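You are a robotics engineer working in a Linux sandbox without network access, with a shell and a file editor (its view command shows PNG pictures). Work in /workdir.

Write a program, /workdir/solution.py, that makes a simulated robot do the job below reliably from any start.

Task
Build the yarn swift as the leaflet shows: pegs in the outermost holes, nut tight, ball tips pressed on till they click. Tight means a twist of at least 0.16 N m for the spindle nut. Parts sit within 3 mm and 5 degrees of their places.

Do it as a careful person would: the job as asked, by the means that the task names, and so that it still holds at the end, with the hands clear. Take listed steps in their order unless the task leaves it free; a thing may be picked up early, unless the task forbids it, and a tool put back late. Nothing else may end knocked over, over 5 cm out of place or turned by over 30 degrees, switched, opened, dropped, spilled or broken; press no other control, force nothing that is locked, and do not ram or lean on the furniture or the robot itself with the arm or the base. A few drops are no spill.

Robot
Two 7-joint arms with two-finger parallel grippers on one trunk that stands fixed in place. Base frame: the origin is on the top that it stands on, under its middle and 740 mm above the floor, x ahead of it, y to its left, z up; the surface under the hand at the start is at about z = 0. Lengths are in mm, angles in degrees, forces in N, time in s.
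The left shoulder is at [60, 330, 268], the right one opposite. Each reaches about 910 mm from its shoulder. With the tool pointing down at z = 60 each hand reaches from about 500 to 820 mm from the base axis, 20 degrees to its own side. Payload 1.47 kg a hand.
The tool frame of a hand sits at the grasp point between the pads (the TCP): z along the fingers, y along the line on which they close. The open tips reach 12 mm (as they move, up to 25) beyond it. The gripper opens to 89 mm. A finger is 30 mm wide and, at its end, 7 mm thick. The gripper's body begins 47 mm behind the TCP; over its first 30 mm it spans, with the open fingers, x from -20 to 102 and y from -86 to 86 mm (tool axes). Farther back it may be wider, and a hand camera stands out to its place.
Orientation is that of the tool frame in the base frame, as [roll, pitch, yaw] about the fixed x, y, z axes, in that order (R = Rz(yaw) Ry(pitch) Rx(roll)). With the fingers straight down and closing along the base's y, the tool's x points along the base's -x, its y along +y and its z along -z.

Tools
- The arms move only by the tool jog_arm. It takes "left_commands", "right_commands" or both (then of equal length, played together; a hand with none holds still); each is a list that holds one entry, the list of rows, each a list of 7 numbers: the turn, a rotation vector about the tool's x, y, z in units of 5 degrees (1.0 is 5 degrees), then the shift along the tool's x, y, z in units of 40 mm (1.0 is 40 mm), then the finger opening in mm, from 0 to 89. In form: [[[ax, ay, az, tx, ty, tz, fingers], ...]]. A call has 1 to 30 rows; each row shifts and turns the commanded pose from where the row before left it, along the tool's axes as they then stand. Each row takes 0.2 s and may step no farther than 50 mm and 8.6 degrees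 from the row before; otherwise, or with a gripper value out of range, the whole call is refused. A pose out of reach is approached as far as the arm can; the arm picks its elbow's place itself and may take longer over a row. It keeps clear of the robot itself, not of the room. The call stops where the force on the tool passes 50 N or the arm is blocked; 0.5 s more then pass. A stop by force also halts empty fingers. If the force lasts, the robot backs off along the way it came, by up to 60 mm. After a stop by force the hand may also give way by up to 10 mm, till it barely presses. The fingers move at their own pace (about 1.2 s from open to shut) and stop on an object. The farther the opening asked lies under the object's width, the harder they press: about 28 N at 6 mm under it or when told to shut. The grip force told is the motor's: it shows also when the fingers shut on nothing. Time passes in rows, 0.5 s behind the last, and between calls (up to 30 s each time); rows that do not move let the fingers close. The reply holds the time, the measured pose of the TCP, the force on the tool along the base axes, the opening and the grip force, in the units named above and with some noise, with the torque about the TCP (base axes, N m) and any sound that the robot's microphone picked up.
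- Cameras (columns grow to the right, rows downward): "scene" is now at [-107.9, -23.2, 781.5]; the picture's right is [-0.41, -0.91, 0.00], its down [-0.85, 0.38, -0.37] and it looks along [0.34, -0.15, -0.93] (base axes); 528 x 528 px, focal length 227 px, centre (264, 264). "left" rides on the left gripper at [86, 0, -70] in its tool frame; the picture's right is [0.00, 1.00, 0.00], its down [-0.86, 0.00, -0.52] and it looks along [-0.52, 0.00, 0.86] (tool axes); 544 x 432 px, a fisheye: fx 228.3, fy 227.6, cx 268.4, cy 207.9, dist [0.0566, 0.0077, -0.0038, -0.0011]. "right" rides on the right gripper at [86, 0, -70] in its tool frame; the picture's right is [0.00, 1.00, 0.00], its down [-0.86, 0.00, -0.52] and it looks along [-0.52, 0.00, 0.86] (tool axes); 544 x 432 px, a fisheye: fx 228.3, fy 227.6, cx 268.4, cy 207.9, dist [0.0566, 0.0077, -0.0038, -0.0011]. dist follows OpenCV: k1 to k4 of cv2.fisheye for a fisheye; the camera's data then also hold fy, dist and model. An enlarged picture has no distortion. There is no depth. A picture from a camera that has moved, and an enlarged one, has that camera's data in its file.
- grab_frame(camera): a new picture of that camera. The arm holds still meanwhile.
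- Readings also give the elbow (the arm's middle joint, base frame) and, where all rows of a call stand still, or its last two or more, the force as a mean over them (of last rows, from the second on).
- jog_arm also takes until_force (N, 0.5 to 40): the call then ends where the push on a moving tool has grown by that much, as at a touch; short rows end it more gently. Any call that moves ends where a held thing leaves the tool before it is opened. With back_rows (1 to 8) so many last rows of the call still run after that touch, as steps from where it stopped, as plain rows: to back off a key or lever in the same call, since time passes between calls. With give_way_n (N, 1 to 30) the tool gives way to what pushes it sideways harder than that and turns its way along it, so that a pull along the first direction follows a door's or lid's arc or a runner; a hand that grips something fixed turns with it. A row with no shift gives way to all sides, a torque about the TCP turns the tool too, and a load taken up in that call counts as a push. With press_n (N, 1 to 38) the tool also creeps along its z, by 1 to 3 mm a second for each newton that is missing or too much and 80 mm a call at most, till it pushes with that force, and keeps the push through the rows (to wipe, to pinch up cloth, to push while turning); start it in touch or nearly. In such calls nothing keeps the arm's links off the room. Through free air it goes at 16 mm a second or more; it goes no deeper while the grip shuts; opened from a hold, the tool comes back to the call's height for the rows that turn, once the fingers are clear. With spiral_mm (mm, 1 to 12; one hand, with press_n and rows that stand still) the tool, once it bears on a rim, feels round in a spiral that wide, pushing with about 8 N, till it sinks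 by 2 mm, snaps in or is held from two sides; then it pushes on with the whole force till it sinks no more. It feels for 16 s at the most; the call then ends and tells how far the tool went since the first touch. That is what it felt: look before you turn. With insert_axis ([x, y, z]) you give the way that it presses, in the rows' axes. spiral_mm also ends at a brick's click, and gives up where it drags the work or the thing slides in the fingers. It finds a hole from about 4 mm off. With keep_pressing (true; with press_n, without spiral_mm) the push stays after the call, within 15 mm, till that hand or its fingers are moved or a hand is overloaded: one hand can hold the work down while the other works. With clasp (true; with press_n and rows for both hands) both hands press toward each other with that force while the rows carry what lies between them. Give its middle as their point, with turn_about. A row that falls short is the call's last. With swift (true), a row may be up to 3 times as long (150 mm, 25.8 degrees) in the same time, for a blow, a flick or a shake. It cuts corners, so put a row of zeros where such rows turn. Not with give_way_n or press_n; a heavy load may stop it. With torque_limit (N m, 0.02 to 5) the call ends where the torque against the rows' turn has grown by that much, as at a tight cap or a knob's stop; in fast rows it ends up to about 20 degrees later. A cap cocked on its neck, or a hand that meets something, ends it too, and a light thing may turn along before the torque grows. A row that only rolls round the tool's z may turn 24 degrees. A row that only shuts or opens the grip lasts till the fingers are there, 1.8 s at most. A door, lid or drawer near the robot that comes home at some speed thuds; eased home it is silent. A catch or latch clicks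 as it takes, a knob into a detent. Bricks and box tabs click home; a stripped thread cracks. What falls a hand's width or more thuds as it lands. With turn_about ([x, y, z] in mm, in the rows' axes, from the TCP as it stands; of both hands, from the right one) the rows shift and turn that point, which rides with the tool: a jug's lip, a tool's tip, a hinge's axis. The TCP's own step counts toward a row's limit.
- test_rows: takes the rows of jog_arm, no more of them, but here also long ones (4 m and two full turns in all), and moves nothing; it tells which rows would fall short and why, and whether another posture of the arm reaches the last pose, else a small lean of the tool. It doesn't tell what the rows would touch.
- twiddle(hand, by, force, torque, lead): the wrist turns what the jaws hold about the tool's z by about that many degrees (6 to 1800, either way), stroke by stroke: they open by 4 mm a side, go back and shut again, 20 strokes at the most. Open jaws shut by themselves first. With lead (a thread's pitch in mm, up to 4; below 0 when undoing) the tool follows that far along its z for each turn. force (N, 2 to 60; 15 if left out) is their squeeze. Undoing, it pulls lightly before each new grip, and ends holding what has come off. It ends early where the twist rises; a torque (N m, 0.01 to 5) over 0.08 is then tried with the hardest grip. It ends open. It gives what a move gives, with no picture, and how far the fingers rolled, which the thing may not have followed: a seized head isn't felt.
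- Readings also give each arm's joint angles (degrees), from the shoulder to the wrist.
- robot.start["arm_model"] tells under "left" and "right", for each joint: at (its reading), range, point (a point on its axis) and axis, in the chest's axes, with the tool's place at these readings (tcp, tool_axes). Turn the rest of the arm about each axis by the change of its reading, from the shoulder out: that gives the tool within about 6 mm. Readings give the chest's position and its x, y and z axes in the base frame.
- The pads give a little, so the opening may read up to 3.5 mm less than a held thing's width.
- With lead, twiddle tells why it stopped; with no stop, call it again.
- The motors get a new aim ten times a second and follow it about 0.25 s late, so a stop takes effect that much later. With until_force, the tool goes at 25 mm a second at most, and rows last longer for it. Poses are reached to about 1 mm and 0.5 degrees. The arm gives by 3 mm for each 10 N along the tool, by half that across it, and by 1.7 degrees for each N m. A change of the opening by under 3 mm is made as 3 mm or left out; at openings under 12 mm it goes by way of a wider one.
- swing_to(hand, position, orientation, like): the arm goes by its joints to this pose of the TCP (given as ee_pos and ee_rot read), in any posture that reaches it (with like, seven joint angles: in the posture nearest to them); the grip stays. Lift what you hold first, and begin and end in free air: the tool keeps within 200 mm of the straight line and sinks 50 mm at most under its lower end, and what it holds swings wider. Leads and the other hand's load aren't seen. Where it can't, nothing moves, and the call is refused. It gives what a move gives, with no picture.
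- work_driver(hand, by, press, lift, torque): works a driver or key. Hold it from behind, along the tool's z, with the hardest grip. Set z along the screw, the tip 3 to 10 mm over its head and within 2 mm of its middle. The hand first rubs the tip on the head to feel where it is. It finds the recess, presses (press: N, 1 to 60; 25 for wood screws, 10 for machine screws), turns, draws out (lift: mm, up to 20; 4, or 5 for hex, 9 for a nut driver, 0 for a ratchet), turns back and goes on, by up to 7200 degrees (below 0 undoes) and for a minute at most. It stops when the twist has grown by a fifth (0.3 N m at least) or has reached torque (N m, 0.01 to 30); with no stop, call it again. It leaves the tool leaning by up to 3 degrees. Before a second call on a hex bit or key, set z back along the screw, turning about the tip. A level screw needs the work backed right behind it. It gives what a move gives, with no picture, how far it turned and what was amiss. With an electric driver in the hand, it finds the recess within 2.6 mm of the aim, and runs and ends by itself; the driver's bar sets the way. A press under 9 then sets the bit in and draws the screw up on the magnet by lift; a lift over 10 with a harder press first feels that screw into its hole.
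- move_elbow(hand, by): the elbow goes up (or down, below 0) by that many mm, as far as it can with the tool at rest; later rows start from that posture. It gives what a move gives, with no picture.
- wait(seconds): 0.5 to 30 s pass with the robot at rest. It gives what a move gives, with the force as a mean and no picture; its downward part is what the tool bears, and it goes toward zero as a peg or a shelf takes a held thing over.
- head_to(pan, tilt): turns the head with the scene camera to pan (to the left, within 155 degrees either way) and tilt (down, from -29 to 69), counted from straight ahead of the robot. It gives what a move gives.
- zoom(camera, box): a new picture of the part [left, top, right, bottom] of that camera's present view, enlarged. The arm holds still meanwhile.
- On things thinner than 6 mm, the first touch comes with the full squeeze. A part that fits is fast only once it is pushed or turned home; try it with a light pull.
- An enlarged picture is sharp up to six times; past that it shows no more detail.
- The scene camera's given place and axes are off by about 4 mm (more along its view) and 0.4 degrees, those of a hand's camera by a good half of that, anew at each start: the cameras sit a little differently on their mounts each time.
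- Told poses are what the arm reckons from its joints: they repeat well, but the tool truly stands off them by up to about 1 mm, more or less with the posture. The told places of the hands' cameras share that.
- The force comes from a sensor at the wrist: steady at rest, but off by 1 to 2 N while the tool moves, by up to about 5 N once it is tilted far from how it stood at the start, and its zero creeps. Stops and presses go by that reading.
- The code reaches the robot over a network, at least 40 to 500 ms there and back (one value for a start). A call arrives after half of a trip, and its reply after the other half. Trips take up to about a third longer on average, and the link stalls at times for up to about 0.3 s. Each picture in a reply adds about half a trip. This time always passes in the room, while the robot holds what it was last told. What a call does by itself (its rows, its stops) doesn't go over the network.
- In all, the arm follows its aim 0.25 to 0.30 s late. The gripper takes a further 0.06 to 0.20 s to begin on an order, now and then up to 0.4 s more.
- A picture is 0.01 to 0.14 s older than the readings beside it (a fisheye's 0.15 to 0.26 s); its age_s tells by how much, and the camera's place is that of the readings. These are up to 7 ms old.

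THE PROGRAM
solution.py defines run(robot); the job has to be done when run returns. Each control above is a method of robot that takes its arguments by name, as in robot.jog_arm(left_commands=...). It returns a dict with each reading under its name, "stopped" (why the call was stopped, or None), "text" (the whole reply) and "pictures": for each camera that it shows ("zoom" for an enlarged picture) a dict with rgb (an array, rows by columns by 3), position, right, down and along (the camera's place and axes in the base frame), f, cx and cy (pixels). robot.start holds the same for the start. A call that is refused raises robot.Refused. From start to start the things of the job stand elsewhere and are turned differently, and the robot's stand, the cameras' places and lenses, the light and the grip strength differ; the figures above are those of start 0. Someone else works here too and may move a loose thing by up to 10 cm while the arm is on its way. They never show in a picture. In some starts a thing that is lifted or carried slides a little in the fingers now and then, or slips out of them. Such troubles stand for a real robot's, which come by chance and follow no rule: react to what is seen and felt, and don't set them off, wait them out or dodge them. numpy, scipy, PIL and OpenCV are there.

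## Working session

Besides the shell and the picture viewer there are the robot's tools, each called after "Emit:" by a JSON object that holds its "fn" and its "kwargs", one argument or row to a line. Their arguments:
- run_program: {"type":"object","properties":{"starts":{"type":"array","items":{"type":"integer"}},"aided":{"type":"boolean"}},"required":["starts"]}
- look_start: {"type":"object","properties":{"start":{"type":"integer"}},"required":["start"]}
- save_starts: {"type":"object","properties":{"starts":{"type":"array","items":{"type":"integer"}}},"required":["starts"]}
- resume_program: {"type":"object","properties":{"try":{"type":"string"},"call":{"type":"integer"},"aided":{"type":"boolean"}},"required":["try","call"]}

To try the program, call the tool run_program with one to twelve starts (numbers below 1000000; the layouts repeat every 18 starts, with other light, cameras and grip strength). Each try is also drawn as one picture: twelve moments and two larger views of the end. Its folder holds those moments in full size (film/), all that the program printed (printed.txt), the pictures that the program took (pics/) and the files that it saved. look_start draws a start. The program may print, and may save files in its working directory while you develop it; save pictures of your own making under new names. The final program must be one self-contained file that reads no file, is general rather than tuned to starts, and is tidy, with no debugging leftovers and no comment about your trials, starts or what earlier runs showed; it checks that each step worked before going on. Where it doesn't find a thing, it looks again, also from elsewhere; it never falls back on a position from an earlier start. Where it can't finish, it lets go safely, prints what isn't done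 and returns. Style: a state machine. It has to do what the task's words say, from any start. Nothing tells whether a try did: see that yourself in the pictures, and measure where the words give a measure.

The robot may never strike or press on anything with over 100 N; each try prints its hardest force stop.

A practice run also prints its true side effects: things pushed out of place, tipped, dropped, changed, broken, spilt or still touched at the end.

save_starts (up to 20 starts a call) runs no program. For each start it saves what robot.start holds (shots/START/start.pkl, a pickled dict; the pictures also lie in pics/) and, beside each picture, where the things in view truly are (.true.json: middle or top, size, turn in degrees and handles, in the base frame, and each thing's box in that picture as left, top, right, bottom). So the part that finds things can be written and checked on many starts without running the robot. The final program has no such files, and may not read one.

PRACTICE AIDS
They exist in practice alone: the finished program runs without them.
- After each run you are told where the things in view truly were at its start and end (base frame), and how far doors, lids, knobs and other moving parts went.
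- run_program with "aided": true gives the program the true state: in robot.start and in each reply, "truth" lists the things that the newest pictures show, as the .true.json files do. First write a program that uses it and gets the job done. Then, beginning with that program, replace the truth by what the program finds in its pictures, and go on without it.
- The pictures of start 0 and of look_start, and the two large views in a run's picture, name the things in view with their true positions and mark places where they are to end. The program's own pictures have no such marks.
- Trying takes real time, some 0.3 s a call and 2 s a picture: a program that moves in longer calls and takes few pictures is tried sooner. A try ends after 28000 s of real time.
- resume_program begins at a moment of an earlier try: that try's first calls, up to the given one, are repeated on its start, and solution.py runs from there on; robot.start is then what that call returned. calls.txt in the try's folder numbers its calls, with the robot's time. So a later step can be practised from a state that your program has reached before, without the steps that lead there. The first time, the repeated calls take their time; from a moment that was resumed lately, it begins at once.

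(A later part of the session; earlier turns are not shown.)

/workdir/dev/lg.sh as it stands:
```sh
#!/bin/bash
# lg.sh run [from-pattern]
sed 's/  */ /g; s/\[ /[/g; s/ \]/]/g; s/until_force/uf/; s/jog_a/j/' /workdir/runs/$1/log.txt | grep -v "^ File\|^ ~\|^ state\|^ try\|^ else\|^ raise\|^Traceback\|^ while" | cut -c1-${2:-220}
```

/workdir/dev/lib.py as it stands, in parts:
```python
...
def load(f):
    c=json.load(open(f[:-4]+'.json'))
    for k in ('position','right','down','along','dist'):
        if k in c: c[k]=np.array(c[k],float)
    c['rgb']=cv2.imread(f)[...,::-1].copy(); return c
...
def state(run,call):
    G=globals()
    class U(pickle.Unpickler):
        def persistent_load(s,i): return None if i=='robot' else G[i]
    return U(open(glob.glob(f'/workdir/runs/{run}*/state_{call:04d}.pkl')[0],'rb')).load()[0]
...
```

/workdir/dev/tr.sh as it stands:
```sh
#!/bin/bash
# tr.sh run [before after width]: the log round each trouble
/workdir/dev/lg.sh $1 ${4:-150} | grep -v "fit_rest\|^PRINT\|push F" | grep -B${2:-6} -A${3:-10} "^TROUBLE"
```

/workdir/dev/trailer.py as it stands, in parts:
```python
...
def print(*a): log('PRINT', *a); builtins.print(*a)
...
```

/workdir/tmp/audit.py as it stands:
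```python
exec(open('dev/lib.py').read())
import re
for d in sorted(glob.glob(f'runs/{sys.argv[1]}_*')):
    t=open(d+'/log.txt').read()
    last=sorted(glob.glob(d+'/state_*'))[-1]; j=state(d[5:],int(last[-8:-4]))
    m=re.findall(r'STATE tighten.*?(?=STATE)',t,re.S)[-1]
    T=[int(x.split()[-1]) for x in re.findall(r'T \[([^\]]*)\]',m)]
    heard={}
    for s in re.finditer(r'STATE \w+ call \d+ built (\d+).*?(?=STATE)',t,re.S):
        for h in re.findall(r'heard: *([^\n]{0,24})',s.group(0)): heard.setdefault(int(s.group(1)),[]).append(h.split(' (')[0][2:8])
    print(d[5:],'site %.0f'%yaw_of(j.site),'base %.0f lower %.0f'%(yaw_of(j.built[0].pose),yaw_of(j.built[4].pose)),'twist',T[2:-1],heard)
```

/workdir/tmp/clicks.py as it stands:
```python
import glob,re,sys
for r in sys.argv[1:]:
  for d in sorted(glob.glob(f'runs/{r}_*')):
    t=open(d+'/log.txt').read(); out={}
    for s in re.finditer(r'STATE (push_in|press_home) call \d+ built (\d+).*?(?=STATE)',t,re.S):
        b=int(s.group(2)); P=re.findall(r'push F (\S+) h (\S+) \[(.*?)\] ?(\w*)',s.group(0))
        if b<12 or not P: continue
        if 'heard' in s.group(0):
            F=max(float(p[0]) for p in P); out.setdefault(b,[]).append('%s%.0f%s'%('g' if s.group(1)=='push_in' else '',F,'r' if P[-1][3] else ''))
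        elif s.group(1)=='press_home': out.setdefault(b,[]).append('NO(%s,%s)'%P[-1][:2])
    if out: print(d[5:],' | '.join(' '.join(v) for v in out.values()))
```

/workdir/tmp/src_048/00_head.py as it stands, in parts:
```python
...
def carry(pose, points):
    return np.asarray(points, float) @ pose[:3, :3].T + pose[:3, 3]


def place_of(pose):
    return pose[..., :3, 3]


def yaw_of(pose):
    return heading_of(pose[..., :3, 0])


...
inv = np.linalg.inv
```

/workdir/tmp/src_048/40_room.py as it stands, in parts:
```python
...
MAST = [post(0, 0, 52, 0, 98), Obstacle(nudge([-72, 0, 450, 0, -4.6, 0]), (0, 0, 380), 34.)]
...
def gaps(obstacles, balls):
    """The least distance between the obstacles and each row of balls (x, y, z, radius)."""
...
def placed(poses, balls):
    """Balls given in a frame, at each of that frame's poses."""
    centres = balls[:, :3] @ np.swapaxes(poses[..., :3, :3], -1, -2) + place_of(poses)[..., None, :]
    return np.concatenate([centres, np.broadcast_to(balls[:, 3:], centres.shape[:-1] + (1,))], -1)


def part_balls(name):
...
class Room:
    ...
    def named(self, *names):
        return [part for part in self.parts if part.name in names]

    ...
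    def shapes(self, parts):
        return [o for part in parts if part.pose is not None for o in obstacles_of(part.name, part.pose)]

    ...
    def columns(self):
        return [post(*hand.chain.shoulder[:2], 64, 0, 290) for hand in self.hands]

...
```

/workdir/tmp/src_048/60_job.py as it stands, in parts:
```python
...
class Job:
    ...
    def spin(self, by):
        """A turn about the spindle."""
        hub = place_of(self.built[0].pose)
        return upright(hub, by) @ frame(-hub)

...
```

Emit:
{"fn": "run_program", "kwargs": {
  "starts": [118,120,124,125,126,127,128,129,130,131,132,133]
}}

```text
start 118: the program ran to its end; ended at 1206 s after 737 calls; force stops 0; side effects: none; picture: runs/051_start118/film.png
truly, at the start (base frame, mm): 
truly, at the end (base frame, mm): swift base middle [323.0, 195.0, 58.0], turned -140.0 degrees; cross foot middle [322.0, 195.0, 11.0], turned -50.0 degrees; spacer column middle [322.0, 195.0, 42.0], turned -66.0 degrees; bearing ring middle [323.0, 195.0, 92.0], turned 168.0 degrees; swift arm middle [323.0, 195.0, 79.0], turned 40.0 degrees; swift arm middle [323.0, 195.0, 79.0], turned -50.0 degrees; yarn peg middle [195.0, 348.0, 130.0], turned -4.0 degrees; yarn peg middle [452.0, 43.0, 130.0], turned -65.0 degrees; yarn peg middle [170.0, 67.0, 130.0], turned -95.0 degrees; yarn peg middle [476.0, 323.0, 130.0], turned -34.0 degrees; spindle nut middle [323.0, 195.0, 105.0], turned 163.0 degrees; ball tip middle [476.0, 323.0, 189.0], turned 107.0 degrees; ball tip middle [195.0, 348.0, 189.0], turned 41.0 degrees; ball tip middle [170.0, 67.0, 189.0], turned 0.0 degrees; ball tip middle [452.0, 43.0, 189.0], turned 35.0 degrees
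The yarn swift is built.

start 120: the program ran to its end; ended at 1193 s after 747 calls; force stops 0; side effects: none; picture: runs/051_start120/film.png
truly, at the start (base frame, mm): 
truly, at the end (base frame, mm): swift base middle [258.0, -129.0, 58.0], turned -153.0 degrees; cross foot middle [258.0, -129.0, 11.0], turned 117.0 degrees; spacer column middle [259.0, -129.0, 42.0], turned 28.0 degrees; bearing ring middle [258.0, -128.0, 92.0], turned 56.0 degrees; bearing ring middle [259.0, -129.0, 66.0], turned 58.0 degrees; swift arm middle [259.0, -129.0, 79.0], turned 24.0 degrees; swift arm middle [259.0, -128.0, 79.0], turned 115.0 degrees; yarn peg middle [343.0, -310.0, 130.0], turned -8.0 degrees; yarn peg middle [175.0, 53.0, 130.0], turned 53.0 degrees; yarn peg middle [76.0, -209.0, 130.0], turned 53.0 degrees; yarn peg middle [442.0, -48.0, 130.0], turned -10.0 degrees; spindle nut middle [258.0, -129.0, 105.0], turned 16.0 degrees; ball tip middle [441.0, -49.0, 189.0], turned 142.0 degrees; ball tip middle [76.0, -209.0, 190.0], turned 168.0 degrees; ball tip middle [175.0, 53.0, 189.0], turned 72.0 degrees; ball tip middle [343.0, -310.0, 189.0], turned 22.0 degrees
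The yarn swift is built.

start 124: the program ran to its end; ended at 1216 s after 708 calls; force stops 0; side effects: none; picture: runs/051_start124/film.png
truly, at the start (base frame, mm): 
truly, at the end (base frame, mm): swift base middle [277.0, -224.0, 58.0], turned -109.0 degrees; cross foot middle [277.0, -224.0, 11.0], turned -19.0 degrees; spacer column middle [277.0, -224.0, 42.0], turned -38.0 degrees; bearing ring middle [278.0, -225.0, 92.0], turned 54.0 degrees; swift arm middle [278.0, -224.0, 79.0], turned 69.0 degrees; swift arm middle [278.0, -224.0, 79.0], turned -21.0 degrees; yarn peg middle [91.0, -153.0, 130.0], turned 56.0 degrees; yarn peg middle [464.0, -295.0, 130.0], turned -36.0 degrees; yarn peg middle [206.0, -411.0, 130.0], turned -80.0 degrees; yarn peg middle [349.0, -37.0, 130.0], turned -6.0 degrees; spindle nut middle [277.0, -224.0, 105.0], turned 168.0 degrees; ball tip middle [91.0, -153.0, 189.0], turned 154.0 degrees; ball tip middle [206.0, -411.0, 189.0], turned 28.0 degrees; ball tip middle [464.0, -295.0, 189.0], turned 76.0 degrees; ball tip middle [349.0, -37.0, 189.0], turned 76.0 degrees
The yarn swift is built.

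start 125: the program ran to its end; ended at 1294 s after 801 calls; force stops 0; side effects: none; picture: runs/051_start125/film.png
truly, at the start (base frame, mm): 
truly, at the end (base frame, mm): swift base middle [330.0, 141.0, 58.0], turned -56.0 degrees; cross foot middle [330.0, 141.0, 11.0], turned -146.0 degrees; spacer column middle [330.0, 141.0, 42.0], turned -93.0 degrees; bearing ring middle [329.0, 141.0, 92.0], turned -72.0 degrees; bearing ring middle [330.0, 141.0, 66.0], turned -72.0 degrees; swift arm middle [330.0, 141.0, 79.0], turned -50.0 degrees; swift arm middle [330.0, 141.0, 79.0], turned -141.0 degrees; yarn peg middle [174.0, 17.0, 130.0], turned -68.0 degrees; yarn peg middle [486.0, 266.0, 130.0], turned -95.0 degrees; yarn peg middle [201.0, 294.0, 130.0], turned -18.0 degrees; yarn peg middle [458.0, -12.0, 130.0], turned -64.0 degrees; spindle nut middle [330.0, 141.0, 105.0], turned -173.0 degrees; ball tip middle [174.0, 17.0, 189.0], turned 28.0 degrees; ball tip middle [486.0, 266.0, 189.0], turned 83.0 degrees; ball tip middle [202.0, 294.0, 190.0], turned 86.0 degrees; ball tip middle [458.0, -12.0, 189.0], turned 20.0 degrees
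the left hand was stopped: stopped in row 6 (left hand): the held thing left the tool; the commanded pose is now the measured one
The yarn swift is built.

start 126: the program ran to its end; ended at 1312 s after 727 calls; force stops 0; side effects: none; picture: runs/051_start126/film.png
truly, at the start (base frame, mm): 
truly, at the end (base frame, mm): swift base middle [277.0, -215.0, 58.0], turned -114.0 degrees; cross foot middle [276.0, -215.0, 11.0], turned -24.0 degrees; spacer column middle [276.0, -215.0, 42.0], turned -55.0 degrees; bearing ring middle [277.0, -215.0, 92.0], turned -8.0 degrees; swift arm middle [277.0, -215.0, 79.0], turned 67.0 degrees; swift arm middle [277.0, -215.0, 79.0], turned -23.0 degrees; yarn peg middle [94.0, -136.0, 130.0], turned 67.0 degrees; yarn peg middle [460.0, -294.0, 130.0], turned 21.0 degrees; yarn peg middle [198.0, -398.0, 130.0], turned -69.0 degrees; yarn peg middle [356.0, -32.0, 130.0], turned -9.0 degrees; spindle nut middle [277.0, -215.0, 105.0], turned 116.0 degrees; ball tip middle [198.0, -397.0, 190.0], turned 101.0 degrees; ball tip middle [94.0, -136.0, 189.0], turned -176.0 degrees; ball tip middle [460.0, -294.0, 189.0], turned 79.0 degrees; ball tip middle [356.0, -32.0, 189.0], turned 86.0 degrees
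the ball is not where it was seen
The yarn swift is built.

start 127: the program ran to its end; ended at 1175 s after 716 calls; force stops 0; side effects: none; picture: runs/051_start127/film.png
truly, at the start (base frame, mm): 
truly, at the end (base frame, mm): swift base middle [270.0, 356.0, 58.0], turned -40.0 degrees; cross foot middle [270.0, 355.0, 11.0], turned -130.0 degrees; spacer column middle [269.0, 355.0, 42.0], turned 8.0 degrees; bearing ring middle [270.0, 356.0, 92.0], turned -127.0 degrees; bearing ring middle [269.0, 356.0, 66.0], turned 14.0 degrees; swift arm middle [270.0, 356.0, 79.0], turned -38.0 degrees; swift arm middle [270.0, 355.0, 79.0], turned 52.0 degrees; yarn peg middle [393.0, 512.0, 130.0], turned 19.0 degrees; yarn peg middle [426.0, 232.0, 130.0], turned -38.0 degrees; yarn peg middle [146.0, 198.0, 130.0], turned -84.0 degrees; yarn peg middle [112.0, 479.0, 130.0], turned 37.0 degrees; spindle nut middle [270.0, 356.0, 105.0], turned 71.0 degrees; ball tip middle [146.0, 198.0, 189.0], turned 34.0 degrees; ball tip middle [112.0, 479.0, 190.0], turned 172.0 degrees; ball tip middle [426.0, 232.0, 189.0], turned 36.0 degrees; ball tip middle [393.0, 512.0, 189.0], turned 82.0 degrees
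The yarn swift is built.

start 128: the program ran to its end; ended at 1251 s after 714 calls; force stops 0; side effects: none; picture: runs/051_start128/film.png
truly, at the start (base frame, mm): 
truly, at the end (base frame, mm): swift base middle [305.0, -274.0, 58.0], turned -120.0 degrees; cross foot middle [304.0, -274.0, 11.0], turned 150.0 degrees; spacer column middle [305.0, -274.0, 42.0], turned -5.0 degrees; bearing ring middle [305.0, -274.0, 92.0], turned -38.0 degrees; swift arm middle [305.0, -274.0, 79.0], turned 59.0 degrees; swift arm middle [306.0, -274.0, 79.0], turned -31.0 degrees; yarn peg middle [476.0, -377.0, 130.0], turned -46.0 degrees; yarn peg middle [134.0, -170.0, 130.0], turned 59.0 degrees; yarn peg middle [203.0, -446.0, 130.0], turned -61.0 degrees; yarn peg middle [408.0, -102.0, 130.0], turned -3.0 degrees; spindle nut middle [305.0, -274.0, 105.0], turned 120.0 degrees; ball tip middle [134.0, -170.0, 189.0], turned 178.0 degrees; ball tip middle [408.0, -102.0, 189.0], turned 95.0 degrees; ball tip middle [475.0, -376.0, 189.0], turned 69.0 degrees; ball tip middle [203.0, -446.0, 190.0], turned 40.0 degrees
The yarn swift is built.

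start 129: the program ran to its end; ended at 1282 s after 795 calls; force stops 0; side effects: none; picture: runs/051_start129/film.png
truly, at the start (base frame, mm): 
truly, at the end (base frame, mm): swift base middle [301.0, 365.0, 58.0], turned -39.0 degrees; cross foot middle [301.0, 365.0, 11.0], turned 51.0 degrees; spacer column middle [301.0, 365.0, 42.0], turned -24.0 degrees; bearing ring middle [301.0, 365.0, 92.0], turned -79.0 degrees; bearing ring middle [301.0, 365.0, 66.0], turned -29.0 degrees; swift arm middle [301.0, 365.0, 79.0], turned -39.0 degrees; swift arm middle [302.0, 365.0, 79.0], turned 51.0 degrees; yarn peg middle [456.0, 239.0, 130.0], turned -9.0 degrees; yarn peg middle [146.0, 492.0, 130.0], turned 51.0 degrees; yarn peg middle [177.0, 209.0, 130.0], turned -68.0 degrees; yarn peg middle [427.0, 521.0, 130.0], turned -10.0 degrees; spindle nut middle [301.0, 365.0, 105.0], turned 178.0 degrees; ball tip middle [146.0, 492.0, 190.0], turned 122.0 degrees; ball tip middle [456.0, 239.0, 189.0], turned 14.0 degrees; ball tip middle [426.0, 521.0, 189.0], turned 121.0 degrees; ball tip middle [177.0, 209.0, 189.0], turned 43.0 degrees
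the fingers did not close on the ball
The yarn swift is built.

start 130: the program ran to its end; ended at 1252 s after 710 calls; force stops 0; side effects: none; picture: runs/051_start130/film.png
truly, at the start (base frame, mm): 
truly, at the end (base frame, mm): swift base middle [268.0, -297.0, 58.0], turned -126.0 degrees; cross foot middle [268.0, -297.0, 11.0], turned -36.0 degrees; spacer column middle [268.0, -297.0, 42.0], turned 7.0 degrees; bearing ring middle [269.0, -298.0, 92.0], turned 6.0 degrees; swift arm middle [268.0, -297.0, 79.0], turned 52.0 degrees; swift arm middle [269.0, -297.0, 79.0], turned -37.0 degrees; yarn peg middle [109.0, -176.0, 130.0], turned 55.0 degrees; yarn peg middle [428.0, -417.0, 130.0], turned -51.0 degrees; yarn peg middle [147.0, -455.0, 130.0], turned -96.0 degrees; yarn peg middle [390.0, -139.0, 130.0], turned -20.0 degrees; spindle nut middle [268.0, -297.0, 105.0], turned 142.0 degrees; ball tip middle [390.0, -139.0, 189.0], turned 116.0 degrees; ball tip middle [428.0, -417.0, 189.0], turned 52.0 degrees; ball tip middle [109.0, -176.0, 189.0], turned 146.0 degrees; ball tip middle [148.0, -454.0, 190.0], turned 10.0 degrees
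The yarn swift is built.

start 131: the program ran to its end; ended at 1343 s after 858 calls; force stops 0; side effects: none; picture: runs/051_start131/film.png
truly, at the start (base frame, mm): 
truly, at the end (base frame, mm): swift base middle [269.0, 393.0, 58.0], turned -115.0 degrees; cross foot middle [269.0, 393.0, 11.0], turned 155.0 degrees; spacer column middle [269.0, 393.0, 42.0], turned -116.0 degrees; bearing ring middle [270.0, 393.0, 92.0], turned 56.0 degrees; bearing ring middle [269.0, 393.0, 66.0], turned 4.0 degrees; swift arm middle [269.0, 394.0, 79.0], turned 62.0 degrees; swift arm middle [269.0, 394.0, 79.0], turned -28.0 degrees; yarn peg middle [92.0, 487.0, 130.0], turned 62.0 degrees; yarn peg middle [446.0, 301.0, 130.0], turned -28.0 degrees; yarn peg middle [362.0, 570.0, 130.0], turned 2.0 degrees; yarn peg middle [176.0, 216.0, 130.0], turned -88.0 degrees; spindle nut middle [269.0, 393.0, 105.0], turned 40.0 degrees; ball tip middle [92.0, 487.0, 190.0], turned 170.0 degrees; ball tip middle [176.0, 216.0, 189.0], turned -4.0 degrees; ball tip middle [446.0, 301.0, 189.0], turned 112.0 degrees; ball tip middle [362.0, 570.0, 189.0], turned 85.0 degrees
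the left hand was stopped: stopped in row 7 (left hand): the held thing left the tool; the commanded pose is now the measured one
the left hand was stopped: stopped in row 10 (left hand): the held thing left the tool; the commanded pose is now the measured one
the fingers did not close on the washer
The yarn swift is built.

start 132: the program ran to its end; ended at 1177 s after 697 calls; force stops 0; side effects: none; picture: runs/051_start132/film.png
truly, at the start (base frame, mm): 
truly, at the end (base frame, mm): swift base middle [280.0, -303.0, 58.0], turned -44.0 degrees; cross foot middle [280.0, -303.0, 11.0], turned 46.0 degrees; spacer column middle [280.0, -303.0, 42.0], turned -52.0 degrees; bearing ring middle [281.0, -302.0, 92.0], turned -6.0 degrees; swift arm middle [280.0, -303.0, 79.0], turned -44.0 degrees; swift arm middle [281.0, -303.0, 79.0], turned 45.0 degrees; yarn peg middle [140.0, -445.0, 130.0], turned -88.0 degrees; yarn peg middle [139.0, -163.0, 130.0], turned 30.0 degrees; yarn peg middle [421.0, -161.0, 130.0], turned -12.0 degrees; yarn peg middle [423.0, -442.0, 130.0], turned -74.0 degrees; spindle nut middle [280.0, -303.0, 105.0], turned 64.0 degrees; ball tip middle [141.0, -446.0, 190.0], turned 35.0 degrees; ball tip middle [421.0, -161.0, 189.0], turned 88.0 degrees; ball tip middle [141.0, -163.0, 190.0], turned 127.0 degrees; ball tip middle [423.0, -442.0, 189.0], turned 28.0 degrees
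The yarn swift is built.

start 133: the program ran to its end; ended at 1228 s after 700 calls; force stops 0; side effects: none; picture: runs/051_start133/film.png
truly, at the start (base frame, mm): 
truly, at the end (base frame, mm): swift base middle [279.0, -282.0, 58.0], turned -25.0 degrees; cross foot middle [279.0, -283.0, 11.0], turned 65.0 degrees; spacer column middle [279.0, -283.0, 42.0], turned -51.0 degrees; bearing ring middle [279.0, -282.0, 92.0], turned 21.0 degrees; swift arm middle [279.0, -282.0, 79.0], turned -27.0 degrees; swift arm middle [279.0, -282.0, 79.0], turned 64.0 degrees; yarn peg middle [366.0, -102.0, 130.0], turned 49.0 degrees; yarn peg middle [193.0, -462.0, 130.0], turned -54.0 degrees; yarn peg middle [102.0, -191.0, 130.0], turned 48.0 degrees; yarn peg middle [456.0, -373.0, 130.0], turned 1.0 degrees; spindle nut middle [279.0, -282.0, 105.0], turned 73.0 degrees; ball tip middle [456.0, -373.0, 190.0], turned 101.0 degrees; ball tip middle [103.0, -192.0, 190.0], turned 140.0 degrees; ball tip middle [194.0, -462.0, 190.0], turned 41.0 degrees; ball tip middle [366.0, -102.0, 189.0], turned 74.0 degrees
The yarn swift is built.
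```

```bash
cd /workdir; ls runs | tail -3; python3 tmp/audit.py 051; python3 tmp/clicks.py 051; dev/lg.sh 051_start125 | tail -40
```

```text
051_start131
051_start132
051_start133
051_start118 site -140 base -140 lower 40 twist [1, 26] {12: ['ap'], 13: ['ap'], 14: ['ap'], 15: ['ap']}
051_start120 site -153 base -153 lower 25 twist [-2, 27] {12: ['ap'], 13: ['ap'], 14: ['ap'], 15: ['ap']}
051_start124 site -108 base -108 lower 69 twist [3, 21, 30] {12: ['ap'], 13: ['ap'], 14: ['ap'], 15: ['ap']}
051_start125 site -56 base -56 lower -51 twist [-1, 22, 23] {12: ['ap'], 13: ['ap'], 14: ['ap'], 15: ['ap']}
051_start126 site -115 base -115 lower 67 twist [1, 19, 18, 18, 16, 15, 11, 3, 17, 22, 25] {12: ['ap'], 13: ['ap'], 14: ['ap'], 15: ['ap']}
051_start127 site -40 base -40 lower -38 twist [-3, 23] {12: ['ap'], 13: ['ap'], 14: ['ap'], 15: ['ap']}
051_start128 site -120 base -120 lower 59 twist [3, 28] {12: ['ap'], 13: ['ap'], 14: ['ap'], 15: ['ap']}
051_start129 site -39 base -39 lower -39 twist [1, 22, 26] {12: ['ap'], 13: ['ap'], 14: ['ap'], 15: ['ap']}
051_start130 site -127 base -127 lower 53 twist [-2, 18, 24] {12: ['ap'], 13: ['ap'], 14: ['ap'], 15: ['ap']}
051_start131 site -115 base -115 lower 62 twist [-3, 25] {12: ['ap'], 13: ['ap'], 14: ['ap'], 15: ['ap']}
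051_start132 site -44 base -44 lower -45 twist [-2, 21, 24] {12: ['ap'], 13: ['ap'], 14: ['ap'], 15: ['ap']}
051_start133 site -25 base -25 lower -25 twist [1, 3, 7, 14, 23, 26] {12: ['ap'], 13: ['ap'], 14: ['ap'], 15: ['ap']}
051_start118 18 | 18 | 19 | 18
051_start120 13 | 17 | 19 | 8
051_start124 8 | 10 | 15 | 12
051_start125 19 | 12 | 9 | 19
051_start126 15 | 9 | 10 | 18
051_start127 13 | g10 | 10 | 8
051_start128 14 | 15 | 14 | 19
051_start129 18 | 10 | 12 | 15
051_start130 19 | 11 | 13 | 9
051_start131 14 | 10 | 15 | 8
051_start132 13 | 8 | 9 | 9
051_start133 10 | 11 | 10 | 9
 push F 16.3 h 0.9 [1.3 -0.1] 
 777 1254s j l 2 [497.4 284.5 202.1] [174.2 0.7 -34.3] F [1. 0.7 16.6] T [-1 -4 2] w 0.0 20.1
 push F 17.2 h 0.5 [1.1 0.] 
 778 1255s j l 2 [497.5 284.6 201.6] [174.2 0.6 -34.3] F [0.9 0.6 18.] T [-1 -4 2] w 0.0 19.8
 push F 18.6 h 0.5 [0.9 -0.1] 
 779 1259s j l 16 [496.3 284.7 199.] [173.8 1. -34.3] F [1.2 0.2 14.5] T [5 0 2] w 0.0 19.9 heard: snap
 push F 15.1 h -3.4 [0.7 0.9] 
 780 1262s j l 12 [483.2 272.7 222.7] [180. 0.2 -34.2] F [-0.3 -0.3 -0.6] T [4 -4 1] w 0.0 21.3
 781 1263s j l 3 [483.4 273.1 253.] [-179.9 0.1 -34.2] F [-0.5 -0.3 -1.] T [5 -8 2] w 0.0 21.7
STATE check call 781 built 15 ball
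 782 1265s j l 2 [483.3 273.1 252.9] [-179.9 0. -34.2] F [-0.4 -0.1 -0.8] T [2 -5 1] w 40.0 0.1
 783 1266s j l 1 [483. 272.9 251.9] [-179.9 0. -34.3] F [-0.5 -0.2 -0.8] T [4 -7 1] w 40.0 0.0
 fit 185 check sup 0.92 n 64 at [481.8 272. 177.5] d [-0.5 -1.7 0.] [0. 0. 0.]
STATE tick_off call 784 built 15 ball
STATE measure_swift call 784 built 16 ball
 785 1268s j l 2 [483. 272.9 251.9] [-179.9 0. -34.2] F [-0.5 -0.1 -0.9] T [2 -7 2] w 70.0 0.1
 786 1268s swing l [485.3 270.3 263.4] [-179.9 0. -34.2] F [-0.5 -0.1 -0.9] T [3 -6 1] w 70.0 0.0
 787 1271s swing l [331.1 140.5 200.2] [-180. -0.2 41.] F [-0.4 -0.1 -0.8] T [2 -5 2] w 70.0 0.0
 fit 186 turn_of sup 0.57 n 287 at [330.5 141.3 70.] d [0.4 -0.7 0.] [0. 0. -0.4]
 fit 187 turn_of sup 0.21 n 578 at [330.3 140.9 0.] d [-0.4 -0.9 0.] [0. 0. 0.4]
STATE square_cross call 788 built 16 ball
 789 1274s swing l [255.8 75.4 166.8] [-179.9 -0.3 40.9] F [-0.4 -0.1 -0.8] T [2 -5 2] w 70.0 0.1
 790 1276s j l 2 [255.5 75.3 167.2] [-180. -0.2 41.] F [-0.3 -0.1 -0.6] T [3 -3 2] w 48.0 0.1
 791 1279s j l 12 {'uf': 5} [255. 75.9 97.8] [-179.9 -0.2 41.] F [-0.4 -0.2 -0.7] T [3 -5 3] w 48.0 0.0
 792 1280s j l 2 [255. 75.9 97.8] [-179.9 -0.2 41.] F [-0.5 -0.2 -0.6] T [3 -6 2] w 36.0 0.0
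 793 1282s j l 3 [252.2 79.6 97.6] [-180. -0.2 38.1] F [-0.3 -0.2 -0.6] T [2 -4 2] w 36.0 0.1
 794 1283s j l 2 [252.1 79.6 97.5] [-180. -0.2 38.1] F [-0.4 -0.2 -0.6] T [3 -5 1] w 48.0 0.0
 795 1284s j l 2 [252. 79.3 107.6] [-180. -0.2 38.1] F [-0.5 -0.2 -0.9] T [3 -5 2] w 48.0 0.1
 796 1287s j l 10 [252.5 79.3 166.4] [-180. -0.2 38.1] F [-0.5 -0.1 -0.8] T [2 -7 1] w 48.0 0.1
STATE measure_swift call 796 built 16 ball
 797 1288s j l 2 [252.5 79.2 166.3] [-180. -0.2 38.1] F [-0.5 -0.2 -0.9] T [3 -7 2] w 70.0 0.1
 798 1289s swing l [331.6 141.1 200.1] [179.9 -0.1 38.1] F [-0.5 -0.3 -0.8] T [4 -7 2] w 70.0 0.3
 fit 188 turn_of sup 0.50 n 287 at [330.1 141. 70.] d [0.8 -0.7 0.] [0. 0. -0.2]
 fit 189 turn_of sup 0.22 n 579 at [329.8 140.8 0.] d [-0.6 -1.2 0.] [0. 0. 0.5]
STATE square_cross call 799 built 16 ball
STATE choose call 799 built 16 ball
STATE finish call 799 built 16 ball
 800 1293s swing l [393.1 403.4 392.7] [180. -0.1 49.] F [-0.4 -0.2 -0.8] T [3 -6 2] w 70.0 0.0
 801 1294s swing l [184.9 546.8 560.6] [-180. -0.2 59.8] F [-0.5 -0.1 -0.7] T [1 -6 2] w 70.0 0.1
PRINT The yarn swift is built.
```

View /workdir/runs/051_start125/film.png

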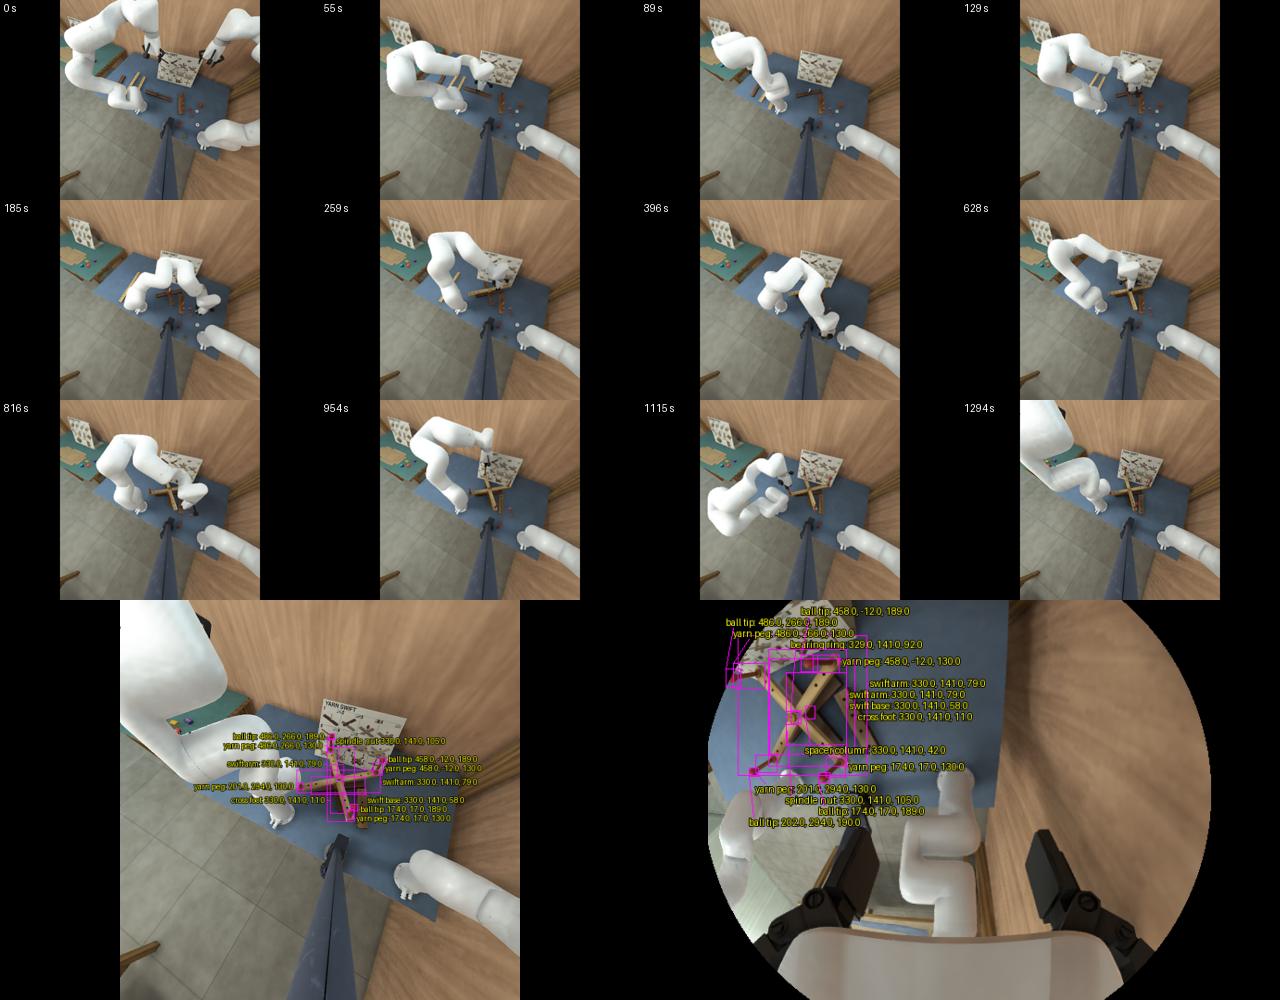

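```bash
cd /workdir; cat > tmp/t.py <<'E'
exec(open('dev/lib.py').read())
j=state('051_start125',799); room=j.room
lf=room.named('leaflet')[0]; print('leaflet',place_of(lf.pose),yaw_of(lf.pose))
print(yaw_of(j.site),yaw_of(j.built[5].pose))
for by in (2,0,-1,-2,-3,-4,-5,-6,-8):
    balls=np.vstack([placed(j.spin(by)@p.pose,part_balls(p.name)) for p in j.cross])
    g=gaps(room.shapes([lf]),balls[:,None]); print(by,gaps(MAST+room.columns(),balls).round(1),g.min().round(1),balls[g.argmin()], carry(inv(lf.pose),balls[g.argmin()][:3]))
import json
for f in glob.glob('shots/17/pics/*true.json')+glob.glob('shots/17/*true.json'):
    for t in json.load(open(f)):
        if 'leaf' in str(t) or 'card' in str(t) or 'sheet' in str(t): print(t)
E
python3 tmp/t.py; dev/lg.sh 051_start126 | grep -A20 "STATE tighten"; dev/lg.sh 051_start125 | grep -A14 "STATE square_cross" | head -40
```

```text
leaflet [490.22 156.77   0.  ] -82.23188405797102
-56.181946821460684 -141.24521172758364
2 58.6 8.4 [488.01 276.14  79.    17.  ] [-118.57   13.95   79.  ]
0 63.0 5.1 [492.63 270.59  79.    17.  ] [-112.45   17.78   79.  ]
-1 65.3 3.5 [494.87 267.75  79.    17.  ] [-109.33   19.61   79.  ]
-2 67.8 2.0 [497.05 264.87  79.    17.  ] [-106.19   21.39   79.  ]
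-3 70.3 0.5 [499.19 261.96  79.    17.  ] [-103.01   23.11   79.  ]
-4 73.0 -1.0 [501.28 259.01  79.    17.  ] [-99.81  24.78  79.  ]
-5 75.7 -2.4 [503.31 256.02  79.    17.  ] [-96.57  26.39  79.  ]
-6 78.5 -3.7 [505.29 253.    79.    17.  ] [-93.31  27.94  79.  ]
-8 84.3 -6.2 [509.09 246.86  79.    17.  ] [-86.71  30.88  79.  ]
STATE tighten call 245 built 7 nut
 246 583s j r 2 [277.6 -216.7 125.3] [179.9 0.1 -51.] F [-0.2 -0.3 -0.8] T [5 -3 0] w 44.7 0.0
 247 584s j r 2 [277.7 -216.6 125.7] [179.9 0.1 -51.] F [0. -0.3 -0.4] T [2 -1 1] w 29.6 28.3
 248 586s j r 3 [277.8 -216.6 125.7] [179.8 0.1 -51.] F [-2.4 -1.6 4.7] T [-1 5 1] w 29.6 27.7
 249 587s j r 2 [278.1 -216.3 125.5] [179.8 0.1 -53.4] F [-3.4 -2.5 7.2] T [-1 3 19] w 29.6 28.4
 250 588s j r 2 [278. -216.3 125.2] [179.8 0.1 -56.4] F [-3.2 -3. 6.9] T [-3 5 18] w 30.0 27.1
 251 589s j r 2 [278.1 -216.3 124.6] [179.7 0.1 -59.7] F [-2.2 -1.6 4.1] T [0 0 18] w 30.0 27.7
 252 591s j r 2 [278.1 -216.2 124.3] [179.7 0.1 -62.3] F [-1.5 -1.1 2.2] T [3 -5 16] w 30.0 28.1
 253 592s j r 2 [278. -216.3 124.2] [179.9 0.1 -65.6] F [-1.3 -1.1 2.3] T [2 -5 15] w 29.6 27.7
 254 593s j r 2 [277.9 -216.2 124.] [179.9 0.1 -68.6] F [-1.5 -0.5 2.] T [2 0 11] w 29.6 28.3
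 255 594s j r 2 [277.9 -216.4 123.8] [179.9 0.1 -71.7] F [-1.4 -0.5 2.3] T [2 -1 3] w 29.2 28.2
 256 596s j r 2 [277.8 -216.2 123.7] [179.9 0.1 -74.7] F [-1.4 -0.9 2.4] T [4 -1 17] w 28.8 27.8
 257 597s j r 2 [277.7 -216.1 123.6] [180. 0.2 -77.5] F [-1.6 -0.4 2.2] T [0 -3 22] w 28.8 28.4
 258 598s j r 2 [277.7 -216.1 123.6] [-180. 0.2 -80.3] F [-1.6 -0.4 2.3] T [2 -6 25] w 28.8 28.1
 259 600s j r 2 [278.1 -216.2 125.2] [179.9 0.1 -80.7] F [-0.3 -0.1 -4.1] T [2 -3 0] w 28.8 27.6
STATE check call 259 built 7 nut
 260 602s j r 2 [278.1 -216.3 125.3] [179.8 0.1 -80.7] F [-0.1 0.1 -0.5] T [0 -3 0] w 42.0 0.0
 261 604s j r 3 [277.1 -217. 165.5] [180. 0.2 -80.8] F [-0.4 0.1 -0.6] T [0 -8 -1] w 42.0 0.1
 fit 80 check sup 0.69 n 129 at [277.4 -216. 98.] d [-0.5 -0.5 0.] [0. 0. 0.]
STATE tick_off call 262 built 7 nut
STATE measure_swift call 262 built 8 nut
STATE square_cross call 327 built 8 nut
STATE choose call 327 built 8 nut
STATE approach call 327 built 8 peg
 328 673s swing l [345.2 3.7 162.1] [180. 0.2 -8.7] F [-0.1 -0.2 -0.4] T [4 0 -1] w 70.0 0.0
 329 675s j l 2 [345.9 4.1 162.1] [179.9 0.1 -8.7] F [-0.2 -0.1 -0.2] T [2 1 0] w 27.6 0.2
 fit 118 fitted sup 0.96 n 224 at [351.2 3.1 22.] d [5. -3. 0.] [0. 0. 0.]
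STATE pick call 330 built 8 peg
 331 676s j l 1 [351.2 3.1 162.1] [179.9 0.1 -8.7] F [-0.2 0. -0.2] T [0 -1 0] w 27.6 0.0
 332 679s j l 12 {'uf': 8} [351.7 3. 102.] [179.9 0.1 -8.6] F [-0.3 -0.1 -0.2] T [3 -1 -1] w 27.6 0.1
 333 680s j l 1 [351.6 3.1 104.7] [179.9 0.1 -8.7] F [0. -0.1 -0.3] T [2 4 0] w 27.6 0.1
 334 681s j l 2 [351.6 3. 96.1] [179.9 0.1 -8.6] F [-0.1 0. -0.3] T [0 1 0] w 27.6 0.2
 335 682s j l 3 [351.9 3. 92.1] [179.9 0.1 -8.7] F [-0.1 -0.1 -0.2] T [2 1 0] w 27.6 0.0
 336 684s j l 2 [351.9 3.1 92.] [179.9 0.1 -8.6] F [-0.1 -0.1 -0.2] T [2 1 0] w 14.0 25.9
 fit 119 measure_load sup 0.92 n 169 at [351.2 3. 22.] d [0.2 -0.1 0.] [0. 0. 0.]
 338 685s j l 4 [351.6 2.7 102.3] [179.9 0.1 -8.6] F [-0.1 -0.1 -0.4] T [2 0 -1] w 14.0 25.9
--
STATE square_cross call 788 built 16 ball
 789 1274s swing l [255.8 75.4 166.8] [-179.9 -0.3 40.9] F [-0.4 -0.1 -0.8] T [2 -5 2] w 70.0 0.1
 790 1276s j l 2 [255.5 75.3 167.2] [-180. -0.2 41.] F [-0.3 -0.1 -0.6] T [3 -3 2] w 48.0 0.1
 791 1279s j l 12 {'uf': 5} [255. 75.9 97.8] [-179.9 -0.2 41.] F [-0.4 -0.2 -0.7] T [3 -5 3] w 48.0 0.0
 792 1280s j l 2 [255. 75.9 97.8] [-179.9 -0.2 41.] F [-0.5 -0.2 -0.6] T [3 -6 2] w 36.0 0.0
 793 1282s j l 3 [252.2 79.6 97.6] [-180. -0.2 38.1] F [-0.3 -0.2 -0.6] T [2 -4 2] w 36.0 0.1
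 794 1283s j l 2 [252.1 79.6 97.5] [-180. -0.2 38.1] F [-0.4 -0.2 -0.6] T [3 -5 1] w 48.0 0.0
 795 1284s j l 2 [252. 79.3 107.6] [-180. -0.2 38.1] F [-0.5 -0.2 -0.9] T [3 -5 2] w 48.0 0.1
 796 1287s j l 10 [252.5 79.3 166.4] [-180. -0.2 38.1] F [-0.5 -0.1 -0.8] T [2 -7 1] w 48.0 0.1
STATE measure_swift call 796 built 16 ball
 797 1288s j l 2 [252.5 79.2 166.3] [-180. -0.2 38.1] F [-0.5 -0.2 -0.9] T [3 -7 2] w 70.0 0.1
 798 1289s swing l [331.6 141.1 200.1] [179.9 -0.1 38.1] F [-0.5 -0.3 -0.8] T [4 -7 2] w 70.0 0.3
 fit 188 turn_of sup 0.50 n 287 at [330.1 141. 70.] d [0.8 -0.7 0.] [0. 0. -0.2]
 fit 189 turn_of sup 0.22 n 579 at [329.8 140.8 0.] d [-0.6 -1.2 0.] [0. 0. 0.5]
STATE square_cross call 799 built 16 ball
STATE choose call 799 built 16 ball
STATE finish call 799 built 16 ball
 800 1293s swing l [393.1 403.4 392.7] [180. -0.1 49.] F [-0.4 -0.2 -0.8] T [3 -6 2] w 70.0 0.0
 801 1294s swing l [184.9 546.8 560.6] [-180. -0.2 59.8] F [-0.5 -0.1 -0.7] T [1 -6 2] w 70.0 0.1
PRINT The yarn swift is built.
```

```bash
cd /workdir; cat > tmp/t.py <<'E'
exec(open('dev/lib.py').read())
last=None
for f in sorted(glob.glob('runs/051_start125/state_*.pkl')):
    c=int(f[-8:-4]); j=state('051_start125',c)
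    if j.site is None: continue
    b=j.room.named('base')[0]; lf=j.room.named('leaflet')[0]
    k=(len(j.built),place_of(j.site)[:2].round().tolist(),round(float(yaw_of(j.site))),None if b.pose is None else (place_of(b.pose)[:2].round().tolist(),round(float(yaw_of(b.pose)))),round(float(yaw_of(j.built[4].pose))) if len(j.built)>4 else None,place_of(lf.pose)[:2].round().tolist())
    if k!=last: print(c,k)
    last=k
E
python3 tmp/t.py; dev/tr.sh 051_start125 8 14;  dev/lg.sh 051_start125 | grep -B12 -A16 "STATE tighten"
```

```text
13 (0, [331.0, 140.0], 131, ([251.0, 230.0], 96), None, [490.0, 157.0])
17 (0, [331.0, 140.0], 131, ([251.0, 232.0], 97), None, [490.0, 157.0])
31 (0, [331.0, 140.0], 131, ([331.0, 140.0], -49), None, [490.0, 157.0])
40 (1, [331.0, 140.0], 131, ([332.0, 140.0], -49), None, [490.0, 157.0])
71 (2, [331.0, 140.0], 131, ([332.0, 140.0], -49), None, [490.0, 157.0])
96 (3, [331.0, 140.0], 131, ([333.0, 140.0], -49), None, [490.0, 157.0])
130 (4, [331.0, 140.0], 131, ([333.0, 140.0], -49), None, [490.0, 157.0])
162 (5, [331.0, 140.0], 131, ([332.0, 141.0], -49), -49, [490.0, 157.0])
189 (6, [331.0, 140.0], 131, ([332.0, 141.0], -49), -49, [490.0, 157.0])
239 (7, [331.0, 140.0], 131, ([332.0, 141.0], -49), -49, [490.0, 157.0])
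289 (7, [331.0, 140.0], 131, ([332.0, 142.0], -49), -49, [490.0, 157.0])
306 (7, [331.0, 140.0], 131, ([332.0, 141.0], -49), -49, [490.0, 157.0])
324 (8, [331.0, 140.0], 131, ([331.0, 141.0], -49), -49, [490.0, 157.0])
327 (8, [331.0, 140.0], 131, ([331.0, 141.0], -49), -50, [490.0, 157.0])
342 (8, [331.0, 140.0], 131, ([331.0, 141.0], -49), -51, [490.0, 157.0])
382 (9, [331.0, 140.0], 131, ([331.0, 141.0], -49), -51, [490.0, 157.0])
436 (10, [331.0, 140.0], 131, ([331.0, 141.0], -49), -51, [490.0, 157.0])
455 (10, [331.0, 140.0], 131, ([331.0, 141.0], -49), -50, [490.0, 157.0])
497 (11, [331.0, 140.0], 131, ([331.0, 141.0], -49), -50, [490.0, 157.0])
564 (12, [331.0, 140.0], 131, ([331.0, 141.0], -49), -50, [490.0, 157.0])
580 (12, [331.0, 140.0], 131, ([331.0, 141.0], -49), -51, [490.0, 157.0])
623 (13, [331.0, 140.0], 131, ([331.0, 141.0], -49), -51, [490.0, 157.0])
674 (14, [331.0, 140.0], 131, ([331.0, 141.0], -49), -51, [490.0, 157.0])
691 (14, [331.0, 140.0], 131, ([331.0, 141.0], -49), -50, [490.0, 157.0])
728 (15, [331.0, 140.0], 131, ([331.0, 141.0], -49), -50, [490.0, 157.0])
745 (15, [331.0, 140.0], 131, ([331.0, 141.0], -49), -49, [490.0, 157.0])
784 (16, [331.0, 140.0], 131, ([331.0, 141.0], -49), -49, [490.0, 157.0])
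788 (16, [331.0, 141.0], -56, ([331.0, 141.0], -56), -49, [490.0, 157.0])
796 (16, [331.0, 141.0], -56, ([331.0, 141.0], -56), -52, [490.0, 157.0])
799 (16, [331.0, 141.0], -56, ([331.0, 141.0], -56), -51, [490.0, 157.0])
 272 432s j l 13 {'uf': 8} [118.4 72. 38.4] [179.9 0.1 -91.9] F [0.1 -0.3 -0.4] T [5 5 1] w 45.2 0.0
 273 433s j l 1 [119. 70.8 40.8] [180. 0. -91.9] F [0.2 -0.1 -0.6] T [2 6 1] w 45.2 0.1
 274 434s j l 2 [118.9 71.3 32.3] [179.9 0.1 -91.9] F [0.1 -0.3 -0.7] T [5 5 2] w 45.2 0.1
 275 435s j l 3 [118.8 71.1 27.8] [180. 0.1 -91.9] F [0.2 -0.2 -0.6] T [3 5 1] w 45.2 0.0
 276 437s j l 2 [118.8 71. 27.9] [180. 0.1 -91.9] F [0. 0.1 -0.2] T [4 4 0] w 30.0 25.9
 fit 79 measure_load sup 0.90 n 122 at [119. 71.3 0.] d [-0.1 0.2 0.] [0. 0. 0.]
 278 439s j l 4 [118.6 71.3 37.5] [180. 0.1 -91.9] F [0. -0.2 -1.3] T [3 3 1] w 30.0 26.2
 279 440s j l 11 [118.7 71.6 68.] [180. 0. -91.9] F [0.1 0. -0.7] T [2 6 1] w 0.0 10.4 stopped in row 6 (left hand): the held thing left the tool; the
TROUBLE the left hand was stopped: stopped in row 6 (left hand): the held thing left the tool; the commanded pose is now the measured one
STATE recover call 279 built 7 nut
 280 442s j l 2 [118.7 71.7 68.] [180. 0. -91.9] F [0.1 -0.3 -0.7] T [5 4 0] w 44.4 0.1
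 281 443s j l 2 [118.4 72. 78.] [180. 0. -91.9] F [0. -0.3 -0.7] T [5 3 1] w 44.4 0.0
 282 444s j l 4 [118.6 71.3 97.4] [180. 0. -91.9] F [0.1 -0.2 -0.7] T [5 5 1] w 44.4 0.0
STATE search call 282 built 7 
 283 446s swing l [220.1 30. 290.3] [179.5 0.1 -45.9] F [0. -0.3 -0.4] T [5 1 1] w 44.4 0.0
 284 448s swing l [310.5 71.6 430.6] [-179.9 -0.1 0.] F [0. -0.4 -0.6] T [6 3 0] w 44.4 0.0
STATE measure_swift call 285 built 7 
 286 449s j l 2 [310.1 71.9 430.2] [180. -0.1 0.1] F [0. -0.3 -0.7] T [6 2 1] w 69.6 0.1
 287 451s swing l [332.4 140.8 200.1] [179.9 0.1 41.2] F [-0.1 -0.1 -0.5] T [3 1 2] w 69.6 0.1
 fit 80 best_fit sup 0.90 n 42 at [332.3 141.7 0.] d [-0.5 0.6 0.] [0. 0. 0.]
 fit 81 best_fit sup 0.90 n 42 at [332.3 141.7 0.] d [-0.5 0.6 0.] [0. 0. 0.]
 fit 82 best_fit sup 0.90 n 42 at [332.3 141.7 0.] d [-0.5 0.6 0.] [0. 0. 0.]
 fit 83 turn_of sup 0.55 n 287 at [332.5 141.2 70.] d [0.2 0.5 0.] [0. 0. 0.5]
STATE thread_on call 306 built 7 nut
 307 481s j l 1 [332.7 140.6 155.1] [179.8 -0.1 -48.9] F [0. -0.2 -1.1] T [4 2 1] w 29.6 25.8
 308 482s j l 2 [332.9 140.4 148.2] [179.8 -0.1 -48.9] F [0. -0.2 -1.1] T [4 3 1] w 29.6 26.3
 309 484s j l 13 {'uf': 4} [333.1 140.5 142.4] [179.8 -0.1 -48.9] F [-0.2 0. -1.] T [1 0 2] w 29.6 26.0 stopped in row 7 (left
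 310 488s j l 17 [333. 140.1 140.5] [179.9 -0.1 -48.5] F [-0.2 -0.2 -1.] T [3 0 1] w 29.6 25.8
 311 490s j l 6 {'uf': 4} [332.8 140.2 132.8] [179.9 0. -48.5] F [-0.5 0. -1.] T [5 2 1] w 29.6 26.1 stopped in row 6 (left
STATE start_nut call 311 built 7 nut
 312 491s j l 17 {'uf': 3} [332.8 140.2 132.8] [179.9 0. -48.5] F [-0.3 -0.4 -0.4] T [6 1 2] w 29.6 26.3 stopped in row 3 (left
STATE screw_down call 312 built 7 nut
 313 561s twidd l {'by': 1800, 'force': 15, 'torque': 0.07, 'lead': 1.25} [331.1 143. 128.9] [-179.8 -0.2 121.2] F [-0.1 -0.1 -0.4] T [1 1 1] w 44.8 0.0 fingers rolled: 1090.0 strokes: 7
 314 628s twidd l {'by': 1800, 'force': 15, 'torque': 0.07, 'lead': 1.25} [331. 142.4 125.9] [179.8 -0.6 120.9] F [0.1 -0.1 -0.1] T [2 4 0] w 44.8 0.0 fingers rolled: 900.0 strokes: 6
 315 654s twidd l {'by': 1800, 'force': 15, 'torque': 0.07, 'lead': 1.25} [330.8 142.8 124.7] [179.7 0.4 -154.] F [-0.1 -0.1 -0.3] T [1 1 0] w 44.0 0.0 fingers rolled: 134.0 strokes: 3 stopped: the twist at the wrist ros
STATE tighten call 315 built 7 nut
 316 655s j l 2 [332.8 141. 125.5] [-179.8 -0.2 -154.] F [-0.1 -0.1 -0.1] T [2 1 0] w 44.0 0.0
 317 657s j l 2 [332.5 141.5 125.2] [180. -0.2 -154.] F [-0.9 2.2 -0.2] T [9 4 0] w 28.8 25.9
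 318 658s j l 3 [332.7 141.3 125.2] [180. -0.2 -154.] F [-3.2 4.5 5.6] T [12 10 -1] w 28.8 26.0
 319 659s j l 2 [332.8 141.3 125.2] [180. -0.2 -156.3] F [-2.8 2.2 4.7] T [6 6 22] w 28.8 25.9
 320 660s j l 2 [333.1 141.2 125.1] [-180. 0.1 -159.3] F [-2.8 2.4 5.] T [6 2 23] w 28.8 26.3
 321 661s j l 2 [332.7 141.2 125.1] [180. 0.1 -159.8] F [0. -0.1 -0.4] T [1 -1 1] w 28.8 26.2
STATE check call 321 built 7 nut
 322 663s j l 2 [332.7 141.3 126.] [180. 0.1 -159.8] F [-0.1 -0.1 -0.4] T [2 1 -1] w 42.0 0.1
 323 664s j l 3 [332.5 141.2 164.9] [-179.9 0.1 -159.8] F [-0.1 0. -0.5] T [1 0 -1] w 42.0 0.0
 fit 116 check sup 0.71 n 128 at [331.2 141. 98.] d [-0.8 -1. 0.] [0. 0. 0.]
STATE tick_off call 324 built 7 nut
STATE measure_swift call 324 built 8 nut
 325 666s j l 2 [332.6 141.2 164.8] [180. 0.1 -159.8] F [-0.1 0.1 -0.4] T [-2 1 -1] w 70.0 0.1
 326 670s swing l [331.4 140.6 199.9] [-179.9 0. 41.1] F [0. -0.1 -0.2] T [3 3 0] w 70.0 0.1
 fit 117 turn_of sup 0.57 n 286 at [331.3 140.9 70.] d [-0. 0.1 0.] [0. 0. 0.2]
STATE square_cross call 327 built 8 nut
```

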